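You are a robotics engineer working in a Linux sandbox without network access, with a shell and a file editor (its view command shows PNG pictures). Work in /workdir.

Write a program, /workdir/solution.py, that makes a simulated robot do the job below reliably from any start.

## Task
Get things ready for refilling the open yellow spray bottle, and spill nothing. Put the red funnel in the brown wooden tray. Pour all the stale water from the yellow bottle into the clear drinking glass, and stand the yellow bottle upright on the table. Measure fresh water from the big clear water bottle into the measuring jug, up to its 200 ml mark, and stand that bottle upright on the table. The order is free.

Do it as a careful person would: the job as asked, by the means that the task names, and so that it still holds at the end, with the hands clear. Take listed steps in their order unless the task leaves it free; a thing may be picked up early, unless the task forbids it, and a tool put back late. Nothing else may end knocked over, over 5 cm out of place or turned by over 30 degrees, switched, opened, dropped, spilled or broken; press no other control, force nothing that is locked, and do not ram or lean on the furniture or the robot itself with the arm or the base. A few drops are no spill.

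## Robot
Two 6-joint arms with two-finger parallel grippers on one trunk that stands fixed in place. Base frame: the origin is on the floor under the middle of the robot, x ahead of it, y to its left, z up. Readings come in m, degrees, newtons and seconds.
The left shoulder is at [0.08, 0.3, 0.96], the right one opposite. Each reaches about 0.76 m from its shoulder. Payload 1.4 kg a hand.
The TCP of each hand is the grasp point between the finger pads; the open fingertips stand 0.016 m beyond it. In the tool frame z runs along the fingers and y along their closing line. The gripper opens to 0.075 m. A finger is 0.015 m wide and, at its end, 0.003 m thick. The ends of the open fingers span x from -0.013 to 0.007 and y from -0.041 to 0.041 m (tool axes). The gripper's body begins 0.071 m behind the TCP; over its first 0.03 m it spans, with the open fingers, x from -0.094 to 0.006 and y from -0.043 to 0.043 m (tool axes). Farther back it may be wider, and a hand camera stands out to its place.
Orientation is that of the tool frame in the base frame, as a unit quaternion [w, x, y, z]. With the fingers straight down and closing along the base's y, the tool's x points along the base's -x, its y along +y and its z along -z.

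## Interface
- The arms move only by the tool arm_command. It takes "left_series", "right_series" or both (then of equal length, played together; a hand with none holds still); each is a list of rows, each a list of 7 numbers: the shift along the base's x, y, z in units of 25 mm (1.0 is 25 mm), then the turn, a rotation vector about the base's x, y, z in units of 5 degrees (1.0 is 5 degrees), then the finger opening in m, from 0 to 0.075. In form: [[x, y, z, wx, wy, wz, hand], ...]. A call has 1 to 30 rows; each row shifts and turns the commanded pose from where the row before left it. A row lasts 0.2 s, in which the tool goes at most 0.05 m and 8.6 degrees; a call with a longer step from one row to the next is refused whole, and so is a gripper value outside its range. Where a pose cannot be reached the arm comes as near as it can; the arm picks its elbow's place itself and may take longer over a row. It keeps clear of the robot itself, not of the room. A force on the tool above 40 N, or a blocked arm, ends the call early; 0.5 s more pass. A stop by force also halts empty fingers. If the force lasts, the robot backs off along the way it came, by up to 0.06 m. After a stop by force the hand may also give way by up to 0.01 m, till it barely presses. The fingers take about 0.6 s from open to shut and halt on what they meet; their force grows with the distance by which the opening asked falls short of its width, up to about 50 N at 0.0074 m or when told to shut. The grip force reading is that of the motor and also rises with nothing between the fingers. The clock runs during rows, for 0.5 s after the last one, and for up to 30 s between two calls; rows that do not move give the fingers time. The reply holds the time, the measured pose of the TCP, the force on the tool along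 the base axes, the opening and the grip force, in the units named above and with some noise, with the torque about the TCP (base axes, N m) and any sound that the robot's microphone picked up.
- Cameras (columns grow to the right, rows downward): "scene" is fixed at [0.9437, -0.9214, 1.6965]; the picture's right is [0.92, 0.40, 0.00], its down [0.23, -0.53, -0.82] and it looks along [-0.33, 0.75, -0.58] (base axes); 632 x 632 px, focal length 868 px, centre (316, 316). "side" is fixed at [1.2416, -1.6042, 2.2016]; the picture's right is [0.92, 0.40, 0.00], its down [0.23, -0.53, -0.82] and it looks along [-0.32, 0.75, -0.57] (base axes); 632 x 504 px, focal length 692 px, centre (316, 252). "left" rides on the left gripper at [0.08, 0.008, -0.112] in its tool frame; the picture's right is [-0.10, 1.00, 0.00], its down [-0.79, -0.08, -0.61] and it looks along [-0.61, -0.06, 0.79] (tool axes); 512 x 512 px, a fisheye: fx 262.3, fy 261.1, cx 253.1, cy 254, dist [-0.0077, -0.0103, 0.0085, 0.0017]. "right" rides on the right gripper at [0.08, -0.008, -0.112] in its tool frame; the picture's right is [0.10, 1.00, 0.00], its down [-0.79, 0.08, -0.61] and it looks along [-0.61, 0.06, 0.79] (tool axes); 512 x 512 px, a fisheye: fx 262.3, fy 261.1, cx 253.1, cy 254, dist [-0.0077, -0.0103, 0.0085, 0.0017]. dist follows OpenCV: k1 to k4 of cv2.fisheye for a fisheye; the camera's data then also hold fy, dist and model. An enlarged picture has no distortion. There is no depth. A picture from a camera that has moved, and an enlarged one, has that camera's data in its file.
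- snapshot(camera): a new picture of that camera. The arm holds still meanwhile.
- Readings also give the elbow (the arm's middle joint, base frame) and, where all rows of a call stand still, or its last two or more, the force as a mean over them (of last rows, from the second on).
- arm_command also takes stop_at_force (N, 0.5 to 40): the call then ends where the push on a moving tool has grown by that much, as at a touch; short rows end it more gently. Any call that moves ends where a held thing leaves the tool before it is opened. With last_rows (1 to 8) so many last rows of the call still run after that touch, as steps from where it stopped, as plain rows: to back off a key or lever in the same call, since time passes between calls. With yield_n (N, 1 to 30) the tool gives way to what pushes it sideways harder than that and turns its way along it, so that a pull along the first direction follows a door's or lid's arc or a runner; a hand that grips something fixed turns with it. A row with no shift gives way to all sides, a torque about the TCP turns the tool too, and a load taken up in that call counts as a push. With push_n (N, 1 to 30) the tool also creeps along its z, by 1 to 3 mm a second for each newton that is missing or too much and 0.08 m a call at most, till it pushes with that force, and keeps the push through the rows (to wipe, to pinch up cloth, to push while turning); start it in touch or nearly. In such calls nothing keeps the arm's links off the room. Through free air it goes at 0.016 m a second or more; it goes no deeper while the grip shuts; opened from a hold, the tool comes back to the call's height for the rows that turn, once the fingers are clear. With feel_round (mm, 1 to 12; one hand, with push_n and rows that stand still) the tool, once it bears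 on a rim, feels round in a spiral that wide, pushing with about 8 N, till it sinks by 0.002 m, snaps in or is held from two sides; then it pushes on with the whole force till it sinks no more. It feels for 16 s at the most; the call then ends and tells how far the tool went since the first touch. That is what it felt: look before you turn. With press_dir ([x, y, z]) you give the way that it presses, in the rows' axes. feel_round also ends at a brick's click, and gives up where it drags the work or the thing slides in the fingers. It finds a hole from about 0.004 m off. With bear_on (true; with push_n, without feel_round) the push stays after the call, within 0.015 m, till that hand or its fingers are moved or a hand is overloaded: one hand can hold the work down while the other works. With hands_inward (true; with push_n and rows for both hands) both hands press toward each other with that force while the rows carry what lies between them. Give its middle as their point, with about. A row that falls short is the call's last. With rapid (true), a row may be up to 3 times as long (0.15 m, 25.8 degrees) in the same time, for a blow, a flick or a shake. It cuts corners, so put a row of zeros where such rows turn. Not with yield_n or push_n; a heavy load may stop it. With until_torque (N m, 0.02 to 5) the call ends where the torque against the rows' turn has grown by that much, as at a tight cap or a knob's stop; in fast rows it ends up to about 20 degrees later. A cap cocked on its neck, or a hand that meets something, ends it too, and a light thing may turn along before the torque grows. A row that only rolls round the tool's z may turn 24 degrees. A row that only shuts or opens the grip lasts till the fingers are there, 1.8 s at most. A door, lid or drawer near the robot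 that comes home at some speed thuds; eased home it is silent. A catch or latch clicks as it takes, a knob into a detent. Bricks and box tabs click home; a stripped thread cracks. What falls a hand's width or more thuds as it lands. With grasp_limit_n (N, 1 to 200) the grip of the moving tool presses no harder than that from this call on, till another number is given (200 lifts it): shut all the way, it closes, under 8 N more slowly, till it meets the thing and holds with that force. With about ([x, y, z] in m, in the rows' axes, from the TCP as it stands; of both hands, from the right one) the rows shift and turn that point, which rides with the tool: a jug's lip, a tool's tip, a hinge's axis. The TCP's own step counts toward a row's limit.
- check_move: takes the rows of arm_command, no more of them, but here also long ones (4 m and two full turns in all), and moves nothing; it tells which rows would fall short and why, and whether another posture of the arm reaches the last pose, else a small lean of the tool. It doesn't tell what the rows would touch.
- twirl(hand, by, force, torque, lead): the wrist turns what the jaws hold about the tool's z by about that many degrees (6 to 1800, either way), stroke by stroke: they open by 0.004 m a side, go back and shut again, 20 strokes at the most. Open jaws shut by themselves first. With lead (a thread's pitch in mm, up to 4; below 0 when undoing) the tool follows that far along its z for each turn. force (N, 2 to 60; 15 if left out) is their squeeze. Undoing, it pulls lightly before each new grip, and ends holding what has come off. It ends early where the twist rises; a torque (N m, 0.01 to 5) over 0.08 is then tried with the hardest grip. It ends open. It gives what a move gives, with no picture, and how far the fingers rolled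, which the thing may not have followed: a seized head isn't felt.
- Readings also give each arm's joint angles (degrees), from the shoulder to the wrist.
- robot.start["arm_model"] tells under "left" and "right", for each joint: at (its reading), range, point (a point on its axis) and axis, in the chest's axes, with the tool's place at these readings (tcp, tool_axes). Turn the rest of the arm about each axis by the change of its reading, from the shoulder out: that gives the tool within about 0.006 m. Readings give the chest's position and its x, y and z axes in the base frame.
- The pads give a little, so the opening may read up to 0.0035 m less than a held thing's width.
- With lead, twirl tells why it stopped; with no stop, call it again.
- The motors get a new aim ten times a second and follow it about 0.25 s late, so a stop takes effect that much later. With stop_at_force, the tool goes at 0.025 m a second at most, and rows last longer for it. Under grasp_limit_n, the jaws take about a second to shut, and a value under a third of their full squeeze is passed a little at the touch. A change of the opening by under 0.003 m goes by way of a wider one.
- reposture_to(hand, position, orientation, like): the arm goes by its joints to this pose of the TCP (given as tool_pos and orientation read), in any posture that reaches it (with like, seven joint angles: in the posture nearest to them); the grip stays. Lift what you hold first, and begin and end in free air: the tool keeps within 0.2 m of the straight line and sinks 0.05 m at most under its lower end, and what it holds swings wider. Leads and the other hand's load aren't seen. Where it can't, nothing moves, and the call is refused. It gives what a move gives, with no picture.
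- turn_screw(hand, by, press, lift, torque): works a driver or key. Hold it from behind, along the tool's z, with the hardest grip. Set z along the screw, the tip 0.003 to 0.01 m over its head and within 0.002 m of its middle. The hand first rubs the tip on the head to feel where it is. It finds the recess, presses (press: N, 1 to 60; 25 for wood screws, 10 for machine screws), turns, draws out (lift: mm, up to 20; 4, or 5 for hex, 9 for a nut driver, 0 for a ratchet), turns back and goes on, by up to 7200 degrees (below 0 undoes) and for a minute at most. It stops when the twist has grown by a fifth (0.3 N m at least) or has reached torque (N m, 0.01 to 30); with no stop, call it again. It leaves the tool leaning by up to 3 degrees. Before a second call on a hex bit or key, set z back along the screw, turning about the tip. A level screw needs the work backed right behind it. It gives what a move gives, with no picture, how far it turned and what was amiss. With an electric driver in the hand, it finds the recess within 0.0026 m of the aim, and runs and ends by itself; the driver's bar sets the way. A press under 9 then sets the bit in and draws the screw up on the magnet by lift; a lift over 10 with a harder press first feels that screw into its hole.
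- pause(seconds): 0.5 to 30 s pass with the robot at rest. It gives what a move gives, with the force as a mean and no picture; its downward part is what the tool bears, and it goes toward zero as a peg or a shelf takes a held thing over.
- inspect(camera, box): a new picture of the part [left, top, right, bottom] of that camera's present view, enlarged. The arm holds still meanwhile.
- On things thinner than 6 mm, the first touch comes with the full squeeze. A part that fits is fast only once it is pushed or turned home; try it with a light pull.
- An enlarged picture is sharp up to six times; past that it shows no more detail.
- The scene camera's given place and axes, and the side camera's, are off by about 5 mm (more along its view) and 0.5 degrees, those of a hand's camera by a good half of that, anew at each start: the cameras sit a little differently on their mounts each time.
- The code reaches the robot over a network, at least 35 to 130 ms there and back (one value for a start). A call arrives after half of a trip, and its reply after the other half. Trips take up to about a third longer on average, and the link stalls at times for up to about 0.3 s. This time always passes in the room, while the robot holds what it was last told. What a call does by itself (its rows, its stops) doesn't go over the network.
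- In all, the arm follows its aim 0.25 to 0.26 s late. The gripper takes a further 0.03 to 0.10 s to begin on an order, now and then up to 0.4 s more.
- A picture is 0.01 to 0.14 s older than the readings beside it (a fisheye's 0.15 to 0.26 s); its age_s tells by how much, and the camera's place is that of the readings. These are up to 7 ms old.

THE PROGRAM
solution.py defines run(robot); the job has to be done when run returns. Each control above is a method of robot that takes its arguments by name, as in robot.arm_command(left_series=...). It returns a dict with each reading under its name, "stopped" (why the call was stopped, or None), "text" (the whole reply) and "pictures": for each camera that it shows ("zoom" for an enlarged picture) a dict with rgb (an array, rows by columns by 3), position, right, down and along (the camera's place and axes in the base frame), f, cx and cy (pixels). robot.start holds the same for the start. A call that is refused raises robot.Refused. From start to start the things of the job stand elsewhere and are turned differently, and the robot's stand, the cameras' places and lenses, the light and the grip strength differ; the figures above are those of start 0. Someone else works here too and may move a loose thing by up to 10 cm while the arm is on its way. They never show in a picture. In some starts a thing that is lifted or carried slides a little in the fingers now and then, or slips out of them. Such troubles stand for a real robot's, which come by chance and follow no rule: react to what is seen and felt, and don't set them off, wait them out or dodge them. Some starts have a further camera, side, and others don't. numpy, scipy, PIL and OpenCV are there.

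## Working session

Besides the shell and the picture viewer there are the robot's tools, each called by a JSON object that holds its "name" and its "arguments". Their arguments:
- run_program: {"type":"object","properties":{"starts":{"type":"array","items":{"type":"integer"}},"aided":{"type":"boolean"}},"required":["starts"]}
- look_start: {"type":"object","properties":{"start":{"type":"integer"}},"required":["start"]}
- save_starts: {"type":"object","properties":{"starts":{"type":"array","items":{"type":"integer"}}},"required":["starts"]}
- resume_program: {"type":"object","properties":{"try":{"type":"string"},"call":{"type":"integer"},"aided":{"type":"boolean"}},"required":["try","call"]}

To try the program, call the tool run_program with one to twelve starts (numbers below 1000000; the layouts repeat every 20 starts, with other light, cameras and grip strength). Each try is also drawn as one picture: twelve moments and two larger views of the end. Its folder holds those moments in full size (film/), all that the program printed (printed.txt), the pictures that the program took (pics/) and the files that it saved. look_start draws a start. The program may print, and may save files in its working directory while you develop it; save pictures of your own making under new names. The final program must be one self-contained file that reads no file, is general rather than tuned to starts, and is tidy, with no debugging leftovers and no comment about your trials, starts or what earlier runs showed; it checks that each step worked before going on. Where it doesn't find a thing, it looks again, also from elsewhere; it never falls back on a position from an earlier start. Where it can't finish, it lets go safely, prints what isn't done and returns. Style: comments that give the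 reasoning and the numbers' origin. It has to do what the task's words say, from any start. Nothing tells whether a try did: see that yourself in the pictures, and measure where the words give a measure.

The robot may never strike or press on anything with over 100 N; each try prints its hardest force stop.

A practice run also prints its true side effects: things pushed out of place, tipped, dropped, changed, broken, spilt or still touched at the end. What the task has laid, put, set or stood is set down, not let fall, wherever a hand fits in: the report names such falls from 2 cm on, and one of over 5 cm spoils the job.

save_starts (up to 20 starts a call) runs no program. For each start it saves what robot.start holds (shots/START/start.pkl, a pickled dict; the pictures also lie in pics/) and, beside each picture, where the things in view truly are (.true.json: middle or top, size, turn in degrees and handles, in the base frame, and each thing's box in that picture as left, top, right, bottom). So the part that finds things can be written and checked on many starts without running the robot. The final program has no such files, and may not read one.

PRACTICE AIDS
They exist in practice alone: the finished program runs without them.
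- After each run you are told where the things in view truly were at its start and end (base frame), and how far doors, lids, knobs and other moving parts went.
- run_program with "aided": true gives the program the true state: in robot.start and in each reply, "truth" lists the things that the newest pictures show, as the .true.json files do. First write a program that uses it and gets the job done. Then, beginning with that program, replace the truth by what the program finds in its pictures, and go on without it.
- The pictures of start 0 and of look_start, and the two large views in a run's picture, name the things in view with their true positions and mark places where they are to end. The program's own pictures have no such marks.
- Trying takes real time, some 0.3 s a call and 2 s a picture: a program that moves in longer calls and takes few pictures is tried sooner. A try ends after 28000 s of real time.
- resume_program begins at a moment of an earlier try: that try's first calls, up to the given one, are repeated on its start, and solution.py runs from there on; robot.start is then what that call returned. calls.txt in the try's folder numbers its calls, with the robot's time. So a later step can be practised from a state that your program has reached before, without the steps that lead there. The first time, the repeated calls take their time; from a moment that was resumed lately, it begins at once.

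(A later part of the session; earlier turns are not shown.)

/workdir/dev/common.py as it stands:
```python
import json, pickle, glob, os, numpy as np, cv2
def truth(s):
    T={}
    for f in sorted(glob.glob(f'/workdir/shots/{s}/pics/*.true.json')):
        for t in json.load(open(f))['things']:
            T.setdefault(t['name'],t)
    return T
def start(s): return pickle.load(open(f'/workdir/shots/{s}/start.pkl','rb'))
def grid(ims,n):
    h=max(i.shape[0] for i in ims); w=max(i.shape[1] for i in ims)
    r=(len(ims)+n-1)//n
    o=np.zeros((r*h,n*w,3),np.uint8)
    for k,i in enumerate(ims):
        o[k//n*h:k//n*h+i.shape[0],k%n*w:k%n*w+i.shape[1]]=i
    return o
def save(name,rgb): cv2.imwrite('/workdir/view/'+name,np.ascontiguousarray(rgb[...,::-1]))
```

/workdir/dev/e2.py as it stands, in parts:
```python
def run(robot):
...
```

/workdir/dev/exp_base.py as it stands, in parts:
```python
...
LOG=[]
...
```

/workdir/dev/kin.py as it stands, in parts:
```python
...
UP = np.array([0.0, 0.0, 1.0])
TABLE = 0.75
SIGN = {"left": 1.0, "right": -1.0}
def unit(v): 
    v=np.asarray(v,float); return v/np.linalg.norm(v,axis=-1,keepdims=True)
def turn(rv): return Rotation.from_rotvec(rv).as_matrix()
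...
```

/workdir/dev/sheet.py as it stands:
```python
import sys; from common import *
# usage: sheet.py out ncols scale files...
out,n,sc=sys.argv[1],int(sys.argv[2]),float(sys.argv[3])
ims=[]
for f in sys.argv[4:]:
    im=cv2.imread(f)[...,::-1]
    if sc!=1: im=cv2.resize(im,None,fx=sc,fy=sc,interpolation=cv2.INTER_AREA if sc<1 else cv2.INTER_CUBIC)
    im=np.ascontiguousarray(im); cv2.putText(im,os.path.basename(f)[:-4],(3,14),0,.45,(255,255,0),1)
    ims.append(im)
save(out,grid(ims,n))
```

{"name": "run_program", "arguments": {"starts": [19], "aided": true}}

```text
start 19: the program ran to its end; ended at 72 s after 71 calls; force stops 0; side effects: none; picture: runs/004_start19/film.png
truly, at the start (base frame, m): funnel middle [0.38, -0.05, 0.782], turned -76.0 degrees; tray top [0.73, 0.09, 0.759], turned -90.0 degrees; yellow spray bottle middle [0.656, 0.332, 0.827], turned 11.0 degrees; tumbler middle [0.31, 0.2, 0.796], turned 175.0 degrees; pine table top [0.578, 0.3, 0.75], turned -90.0 degrees; big water bottle middle [0.472, -0.161, 0.908], turned -98.0 degrees; measuring jug middle [0.474, 0.146, 0.822], turned 9.0 degrees; paper towel middle [0.629, -0.299, 0.757], its own corners [[0.542, -0.234, 0.754], [0.541, -0.236, 0.755], [0.735, -0.279, 0.757], [0.735, -0.278, 0.756]], 54% lying open; paper towel middle [0.628, -0.297, 0.755], its own corners [[0.541, -0.233, 0.752], [0.541, -0.233, 0.753], [0.734, -0.276, 0.755], [0.734, -0.276, 0.755]], 54% lying open; paper towel middle [0.636, -0.283, 0.751], its own corners [[0.576, -0.221, 0.75], [0.576, -0.221, 0.751], [0.72, -0.261, 0.751], [0.72, -0.261, 0.75]], 54% lying open; paper towel middle [0.637, -0.285, 0.752], its own corners [[0.575, -0.223, 0.752], [0.575, -0.224,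 0.752], [0.722, -0.263, 0.752], [0.722, -0.263, 0.751]], 55% lying open; paper towel middle [0.642, -0.296, 0.754], its own corners [[0.568, -0.23, 0.754], [0.568, -0.23, 0.755], [0.74, -0.277, 0.754], [0.74, -0.277, 0.753]], 54% lying open; paper towel middle [0.644, -0.294, 0.753], its own corners [[0.572, -0.225, 0.753], [0.572, -0.225, 0.753], [0.742, -0.28, 0.751], [0.742, -0.279, 0.75]], 54% lying open; sponge middle [0.56, 0.5, 0.766]; teaspoon middle [0.555, 0.64, 0.757], turned -82.0 degrees; hand mirror middle [0.69, 0.58, 0.756], turned -86.0 degrees
truly, at the end (base frame, m): funnel middle [0.38, -0.05, 0.782], turned -76.0 degrees; tray top [0.73, 0.09, 0.759], turned -90.0 degrees; yellow spray bottle middle [0.656, 0.332, 0.827], turned 11.0 degrees; tumbler middle [0.31, 0.2, 0.796], turned 175.0 degrees; pine table top [0.578, 0.3, 0.75], turned -90.0 degrees; big water bottle middle [0.472, -0.161, 0.908], turned -98.0 degrees; measuring jug middle [0.474, 0.146, 0.822], turned 9.0 degrees; sponge middle [0.56, 0.5, 0.766]; wooden tray middle [0.73, 0.09, 0.781], turned -90.0 degrees; teaspoon middle [0.555, 0.64, 0.757], turned -82.0 degrees; hand mirror middle [0.69, 0.58, 0.756], turned -86.0 degrees
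truly, parts that move: yellow sprayer nozzle turns from 0 (shut) to 180 (open) degrees: 180 at the start, 180 to 180 on the way, 180 at the end; yellow sprayer trigger turns from 0 (shut) to 24 (open) degrees: -0 at the start, -0 to -0 on the way, -0 at the end; blue sprayer trigger turns from 0 (shut) to 24 (open) degrees: -0 at the start, -0 to -0 on the way, -0 at the end; blue sprayer nozzle turns from 0 (shut) to 180 (open) degrees: 180 at the start, 180 to 180 on the way, 180 at the end
2.4 143.   -7.7 -28.2  -7.2] F [-3.2, -0.1, -1.7] [-0.01, -0.08, 0.08] w 0.075 0.1
big water bottle right t 25.1 read-cmd mm [-1.9 -0.3 -0.5] deg [-0.33 -0.1  -0.15] dq [ 0.04 -0.59  0.88 -0.52  0.25  0.19] q [ -8.6  19.2  90.   61.6 -58.4 -75.9] F [-4.2, 2.2, -1.5] [-0.03, -0.02, -0.03] w 0.075 0.1
funnel 460
funnel right t 28.5 read-cmd mm [ 3.9 -6.2 -1.1] deg [-0.43  0.14 -0.06] dq [-1.09  1.19 -1.54  1.99  0.18 -1.91] q [ -0.8   4.7 136.   21.4 -52.4 -64.4] F [3.7, -1.2, -0.9] [-0.05, -0.01, -0.05] w 0.075 0.0
funnel right t 30.0 read-cmd mm [ 2.1 -0.9  1.1] deg [-0.48 -0.59 -0.21] dq [-0.02 -0.26 -0.13  0.05  0.45 -0.29] q [ -1.3  11.6 150.5 -22.8 -56.5 -46.1] F [-1.6, 0.1, 1.9] [-0.07, 0.03, -0.05] w 0.075 0.0
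measuring jug 729
measuring jug right t 34.6 read-cmd mm [ 4.  -2.5  2.4] deg [ 0.11 -0.15  0.01] dq [-0.97 -0.42 -0.37  0.73 -0.96 -0.2 ] q [ 32.3  21.5 154.8 -78.4 -33.4  -1.4] F [1.6, 0.7, 2.7] [-0.01, 0.05, 0.03] w 0.075 0.0
measuring jug right t 36.0 read-cmd mm [ 0.5 -4.4  0.9] deg [ 0.21  0.13 -0.12] dq [-0.65 -0.52  0.62 -0.1  -0.59  0.02] q [ 38.9  22.4 142.5 -58.7 -22.   -7. ] F [-0.5, -0.4, 1.2] [-0.02, 0.04, -0.01] w 0.075 0.0
yellow spray bottle 1235
yellow spray bottle left t 47.4 read-cmd mm [ 0.1 -0.7  5.1] deg [ 0.1  -0.31 -0.17] dq [-0.03 -1.2   0.03  0.83  0.22  0.24] q [ -6.5  20.1 152.9 -75.  -26.8  -5.4] F [-0.2, 0.4, 3.4] [0.07, 0.09, -0.05] w 0.075 0.0
yellow spray bottle left t 49.0 read-cmd mm [-4.4  0.1  5. ] deg [-0.11 -0.46  0.08] dq [-0.09 -1.5   1.2  -0.08 -0.24 -0.17] q [ -1.2  23.9 126.2 -37.1 -11.6  -4.9] F [-3.0, -0.9, 0.9] [-0.04, -0.07, 0.05] w 0.075 0.0
tumbler 41
tumbler left t 54.5 read-cmd mm [ 0.6  1.2 -1.2] deg [ 0.55  0.29 -0.27] dq [-0.23  0.13 -0.25 -0.14 -0.65 -0.25] q [ 32.2   2.  153.3  33.5  63.6 101.2] F [1.5, 4.7, -2.3] [0.08, 0.04, -0.04] w 0.075 0.1
tumbler left t 55.9 read-cmd mm [-0.2 -1.3  1.6] deg [-0.41 -0.29  0.43] dq [ 0.06 -0.63  0.46 -0.29  0.67 -0.41] q [ 25.4   4.9 141.8  50.9  57.1 111.4] F [-0.8, 2.3, -1.0] [-0.06, -0.07, -0.02] w 0.075 0.2
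measuring jug 1019
measuring jug left t 64.1 read-cmd mm [ 1.1 -1.2  2.6] deg [-0.99  0.36  0.12] dq [ 0.29 -0.98  0.16 -1.25  0.73  1.42] q [ -61.5   33.5  100.1   61.2  -74.3 -101.5] F [1.6, 1.6, 0.3] [0.01, 0.08, -0.01] w 0.075 0.0
measuring jug left t 71.5 read-cmd mm [ 0.7 -1.6 -5.6] deg [-0.14  1.3   0.26] dq [-0.59  1.19 -0.1  -0.62 -0.93 -0.82] q [ 22.    7.8 150.9 -30.6  72.4  35.5] F [3.0, 1.2, -1.5] [-0.04, 0.13, 0.01] w 0.075 0.1
```

```bash
cd /workdir/dev; python3 - <<'EOF'
from common import *; from kin import *
L=pickle.load(open('/workdir/runs/004_start19/out.pkl','rb'))
ims=[];fi=[]
for i,e in enumerate(L):
    if e['cam'] in SIGN:
        im=np.ascontiguousarray(e['pic']['rgb'][::-1,::-1]); cv2.putText(im,str(i),(3,14),0,.5,(255,255,0),1)
        (fi if 'model' in e['pic'] else ims).append(im)
save('a.png',grid(ims[:6],3)); save('b.png',grid(ims[6:12]+ims[12:],3)); save('c.png',grid([fi[i] for i in (0,2,4,8,10,12)],3))
EOF
```

```text
(no output)
```

View /workdir/view/a.png

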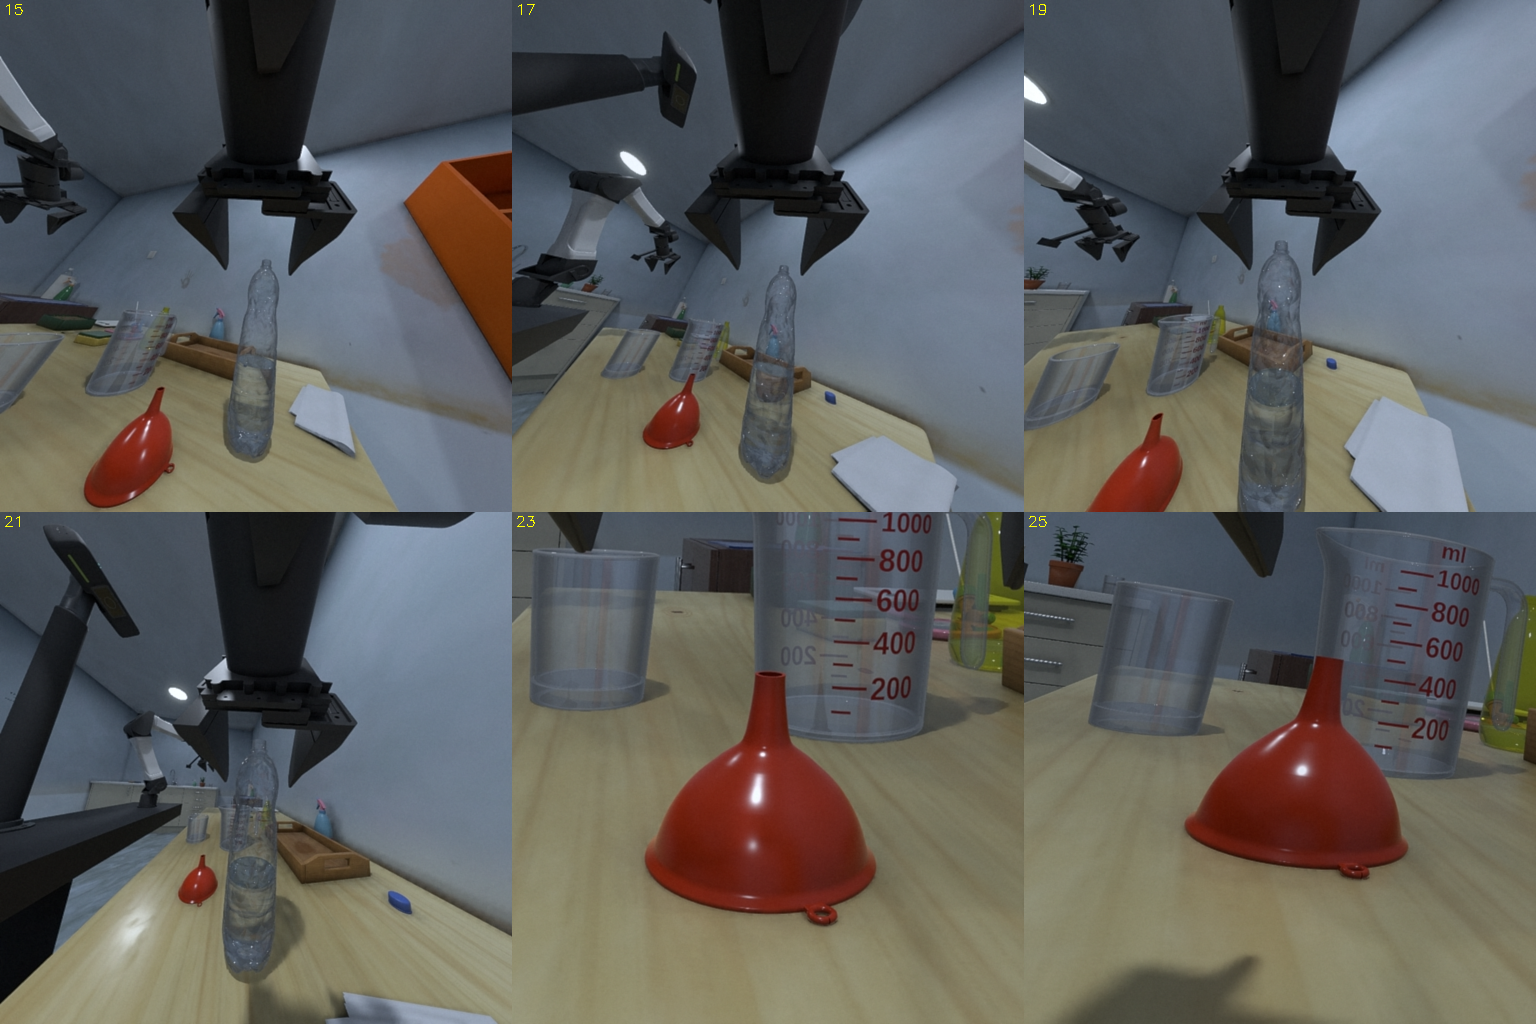

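View /workdir/view/b.png

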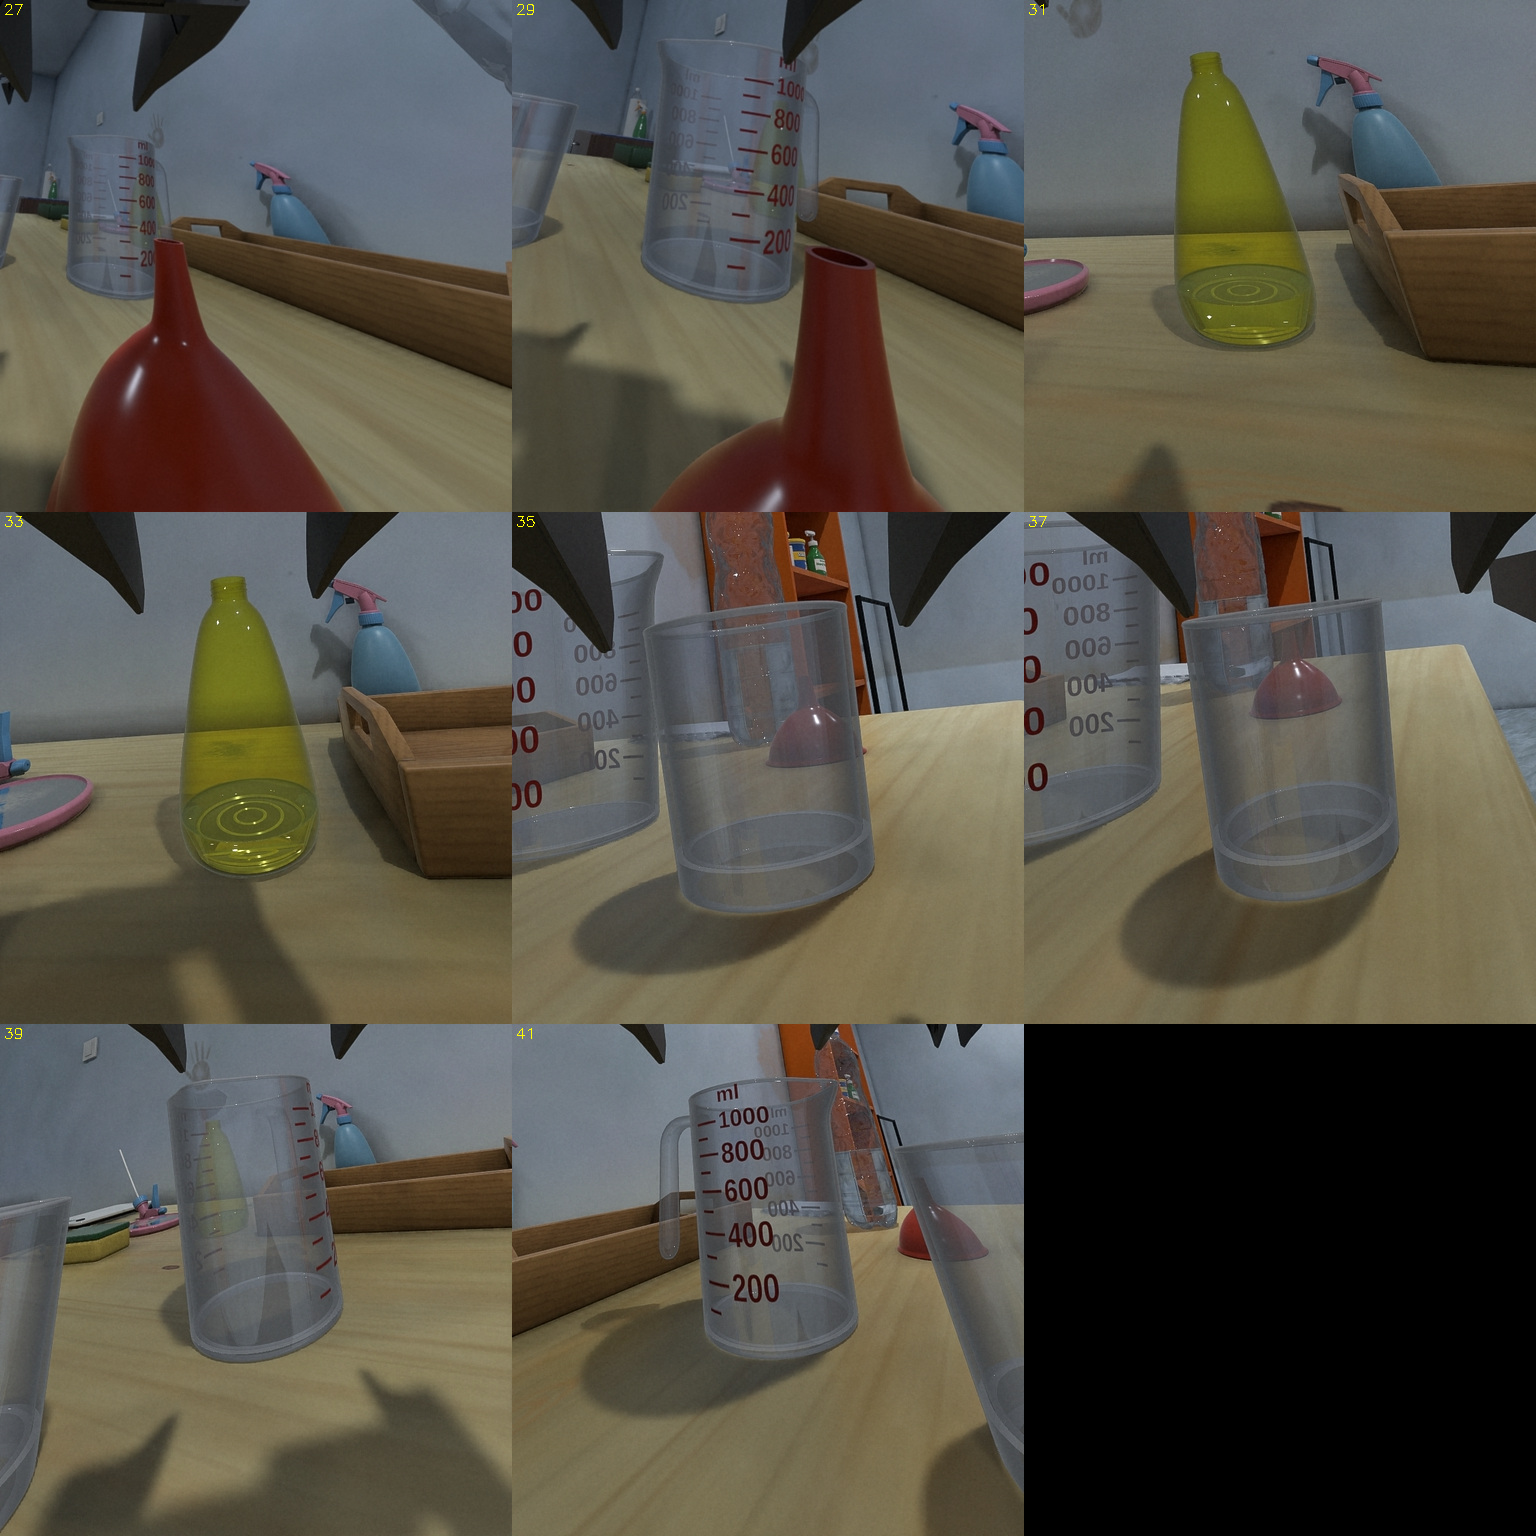

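```bash
cd /workdir/dev
cat > vis0.py <<'EOF'
from kin import *
from scipy.spatial import ConvexHull
EDGE, RIDGE = 0, 1
def plane_normal(P,T,eye,out):
    N=unit(np.cross(T,P-eye)); return N*np.sign((N*out).sum(-1,keepdims=True)+1e-12)
class Lathe:
    def __init__(s,profile,rims=()):
        s.z,s.r=np.array(profile,float).T/1000; s.rims=np.array(rims,float).reshape(-1,2)/1000; s.height=s.z[-1]
    def radius(s,z): return np.interp(z,s.z,s.r)
    def outline(s,eye,gap=0.005):
        D,az=np.hypot(eye[0],eye[1])+1e-9,np.arctan2(eye[1],eye[0])
        lean=np.arctan2(-np.diff(s.r),np.diff(s.z))
        L=np.concatenate([[0],np.cumsum(np.hypot(np.diff(s.r),np.diff(s.z)))])
        t=np.arange(gap/2,L[-1],gap); z,r=np.interp(t,L,s.z),np.interp(t,L,s.r); a=lean[np.searchsorted(L,t)-1]
        c=(r-np.tan(a)*(eye[2]-z))/D; k=np.abs(c)<1
        psi=np.arccos(c[k]); parts=[(z[k],r[k],g*psi,a[k]) for g in(1,-1)]
        ends=np.concatenate([[-np.pi/2],lean,[np.pi/2]])
        for zz,rr,a0,a1 in zip(s.z,s.r,ends[:-1],ends[1:]):
            if a1>a0:
                psi=np.linspace(-np.pi,np.pi,max(12,int(2*np.pi*rr/gap)),endpoint=False)
                a=np.arctan((rr-D*np.cos(psi))/(eye[2]-zz+1e-9)); k=(a>a0)&(a<a1)
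                parts.append((np.full(k.sum(),zz),np.full(k.sum(),rr),psi[k],a[k]))
        z,r,psi,a=np.concatenate(parts,1); psi=psi+az
        P=np.stack([r*np.cos(psi),r*np.sin(psi),z],-1); N=np.stack([np.cos(a)*np.cos(psi),np.cos(a)*np.sin(psi),np.sin(a)],-1)
        zz=np.linspace(0,s.height,40); d=P-eye
        Q=eye[:2]+d[:,None,:2]*((zz-eye[2])/(d[:,2,None]+1e-9))[...,None]
        k=(np.linalg.norm(Q,axis=-1)>s.radius(zz)-0.0005).all(1)
        return P[k],N[k],np.zeros(k.sum(),int)
def ring(z,r,eye,gap=0.005):
    psi=np.linspace(-np.pi,np.pi,max(12,int(2*np.pi*r/gap)),endpoint=False); e=np.stack([np.cos(psi),np.sin(psi),0*psi],-1)
    P=e*r+[0,0,z]; return P,plane_normal(P,np.cross(UP,e),eye,e)
class Hull:
    def __init__(s,V):
        s.V=np.array(V,float); s.h=ConvexHull(s.V)
    def outline(s,eye,gap=0.01):
        front=s.h.equations@np.append(eye,1)>0; P=[];N=[]
        for f in np.flatnonzero(front):
            for k in range(3):
                if not front[s.h.neighbors[f,k]]:
                    a,b=s.V[np.delete(s.h.simplices[f],k)]; n=int(np.linalg.norm(b-a)/gap)+1
                    p=a+(b-a)*((np.arange(n)+.5)/n)[:,None]; P.append(p); N.append(plane_normal(p,b-a,eye,p-s.V.mean(0)))
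        P=np.vstack(P); return P,np.vstack(N),np.zeros(len(P),int)
class View:
    def __init__(s,pic):
        s.pic=pic; s.eye=np.array(pic['position'],float)
        u,_,vt=np.linalg.svd(np.array([pic['right'],pic['down'],pic['along']])); s.R=u@vt
        c=np.log(cv2.GaussianBlur(pic['rgb'].astype(np.float32),(0,0),0.7)+10)
        s.F=np.dstack([c.mean(2),(c[...,0]+c[...,1])/2-c[...,2],c[...,0]-c[...,1]])
    def project(s,P):
        return project(dict(s.pic,position=s.eye,right=s.R[0],down=s.R[1],along=s.R[2]),P)
    def move(s,d): s.eye=s.eye+d[:3]; s.R=s.R@turn(d[3:]).T
    def sample(s,P):
        u=s.project(P).astype(np.float32); return cv2.remap(s.F,u[...,0],u[...,1],cv2.INTER_LINEAR,borderMode=cv2.BORDER_REPLICATE)
    def inside(s,P):
        u=s.project(P); H,W=s.F.shape[:2]; d=unit(P-s.eye)@s.R[2]
        return (u>3).all(-1)&(u[...,0]<W-4)&(u[...,1]<H-4)&(d>0.45)
    def pixel(s,P):
        d=P-s.eye; n=np.linalg.norm(d,axis=-1)
        return n/s.pic['f']*(1 if 'model' in s.pic else (d@s.R[2]/n)**1.5)
def rectify(v,p,half,zr,res=0.0004,R=np.eye(3)):
    e=R.T@(v.eye-p); side=unit(np.cross(UP,e)); 
    x=np.arange(-half,half,res); z=np.arange(zr[1],zr[0],-res)
    P=p+(x[None,:,None]*side+z[:,None,None]*UP)@R.T; u=v.project(P).astype(np.float32)
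    return cv2.remap(v.pic['rgb'],u[...,0],u[...,1],cv2.INTER_CUBIC),side
def crop(v,P,half,size=500):
    """virtual upright camera looking at P; returns image and projector"""
    a=unit(P-v.eye); r=unit(np.cross(a,UP)); d=np.cross(a,r); f=size/2/half*np.linalg.norm(P-v.eye)
    g=(np.arange(size)-size/2)/f; X=v.eye+a+g[None,:,None]*r+g[:,None,None]*d; u=v.project(X).astype(np.float32)
    c=dict(position=v.eye,right=r,down=d,along=a,f=f,cx=size/2,cy=size/2)
    return cv2.remap(v.pic['rgb'],u[...,0],u[...,1],cv2.INTER_CUBIC),lambda Q:project(c,Q)
SH={'funnel':Lathe([(0,40),(2,40),(4,38),(10,36.5),(20,31),(30,22),(38,11),(42,7.5),(63.5,5.2)]),
'yellow spray bottle':Lathe([(0,30),(5,36),(15,40),(30,41),(50,39),(80,33),(110,25.5),(130,19),(138,13),(140,12),(154,12)]),
'tumbler':Lathe([(0,35),(92,39)]),'measuring jug':Lathe([(0,47),(145,59)]),
'big water bottle':Lathe([(0,28),(10,36),(25,39),(130,39),(160,38),(190,32),(220,38),(240,39),(265,32),(285,18),(295,13),(316,12.8)])}
def foot(t): return np.array([*t['centre'][:2],TABLE])
EOF
cat > t1.py <<'EOF'
from common import *; from vis0 import *
L=pickle.load(open('/workdir/runs/004_start19/out.pkl','rb')); T=truth(19)
ims=[]
for i in (2,3,4,5,9,10,11,12,23,33,35,41):
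    e=L[i]; n=e['tag']; v=View(e['pic']); p=foot(T[n]); sh=SH[n]
    im,pr=crop(v,p+UP*sh.height/2,max(sh.height*.62,.065),400)
    P,N,_=sh.outline(v.eye-p)
    for u in pr(P+p): cv2.circle(im,tuple(u.round().astype(int)),1,(0,255,0),-1)
    ims.append(im)
save('a.png',grid(ims,4))
EOF
python3 t1.py
```

```text
(no output)
```

View /workdir/view/a.png

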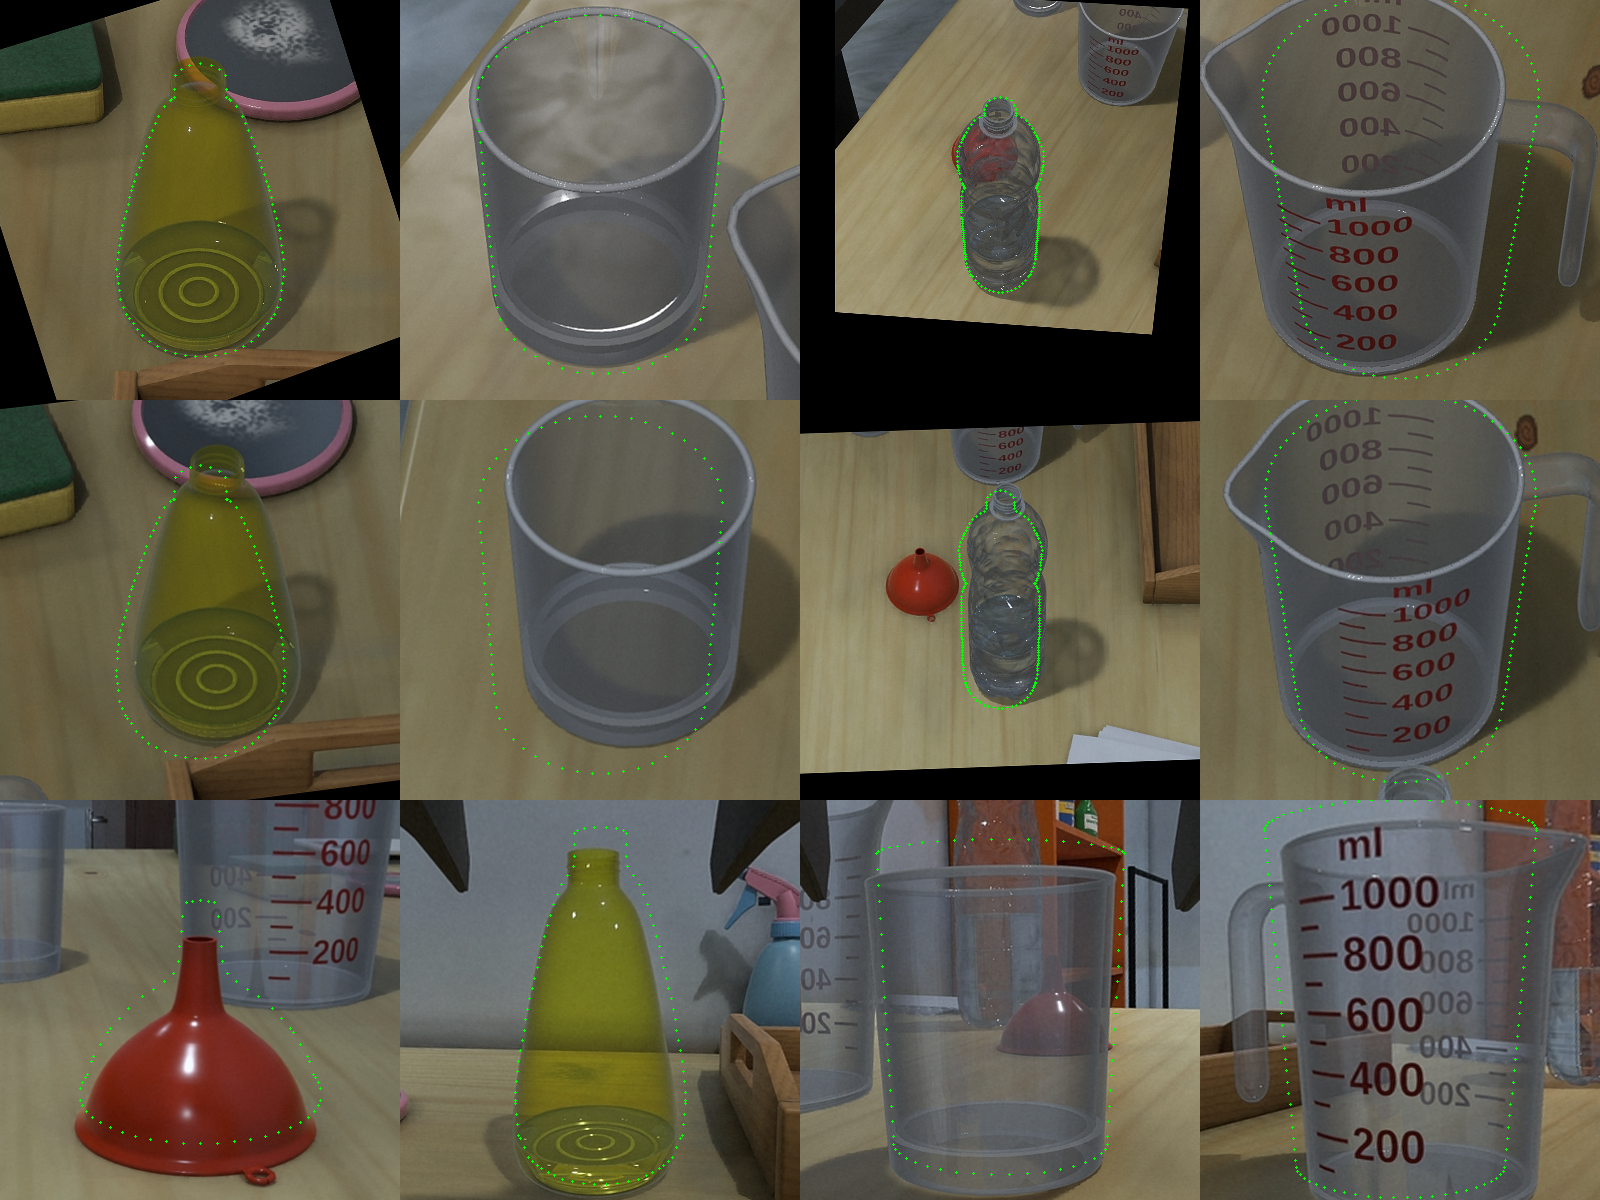

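```bash
cd /workdir/dev; cat > t2.py <<'EOF'
from common import *; from vis0 import *
L=pickle.load(open('/workdir/runs/004_start19/out.pkl','rb'))
ims=[]
for pic in (L[0]['pic'],start(18)['pictures']['scene'],L[18]['pic']):
    F=View(pic).F
    ims+= [pic['rgb']]+[np.dstack([np.clip((F[...,k]+o)*g,0,255).astype(np.uint8)]*3) for k,o,g in ((1,.3,190),(2,.2,330))]
save('a.png',cv2.resize(grid(ims,3),None,fx=.8,fy=.8,interpolation=cv2.INTER_AREA))
save('b.png',grid([L[6]['pic']['rgb'],L[13]['pic']['rgb']],2))
EOF
python3 t2.py
```

```text
(no output)
```

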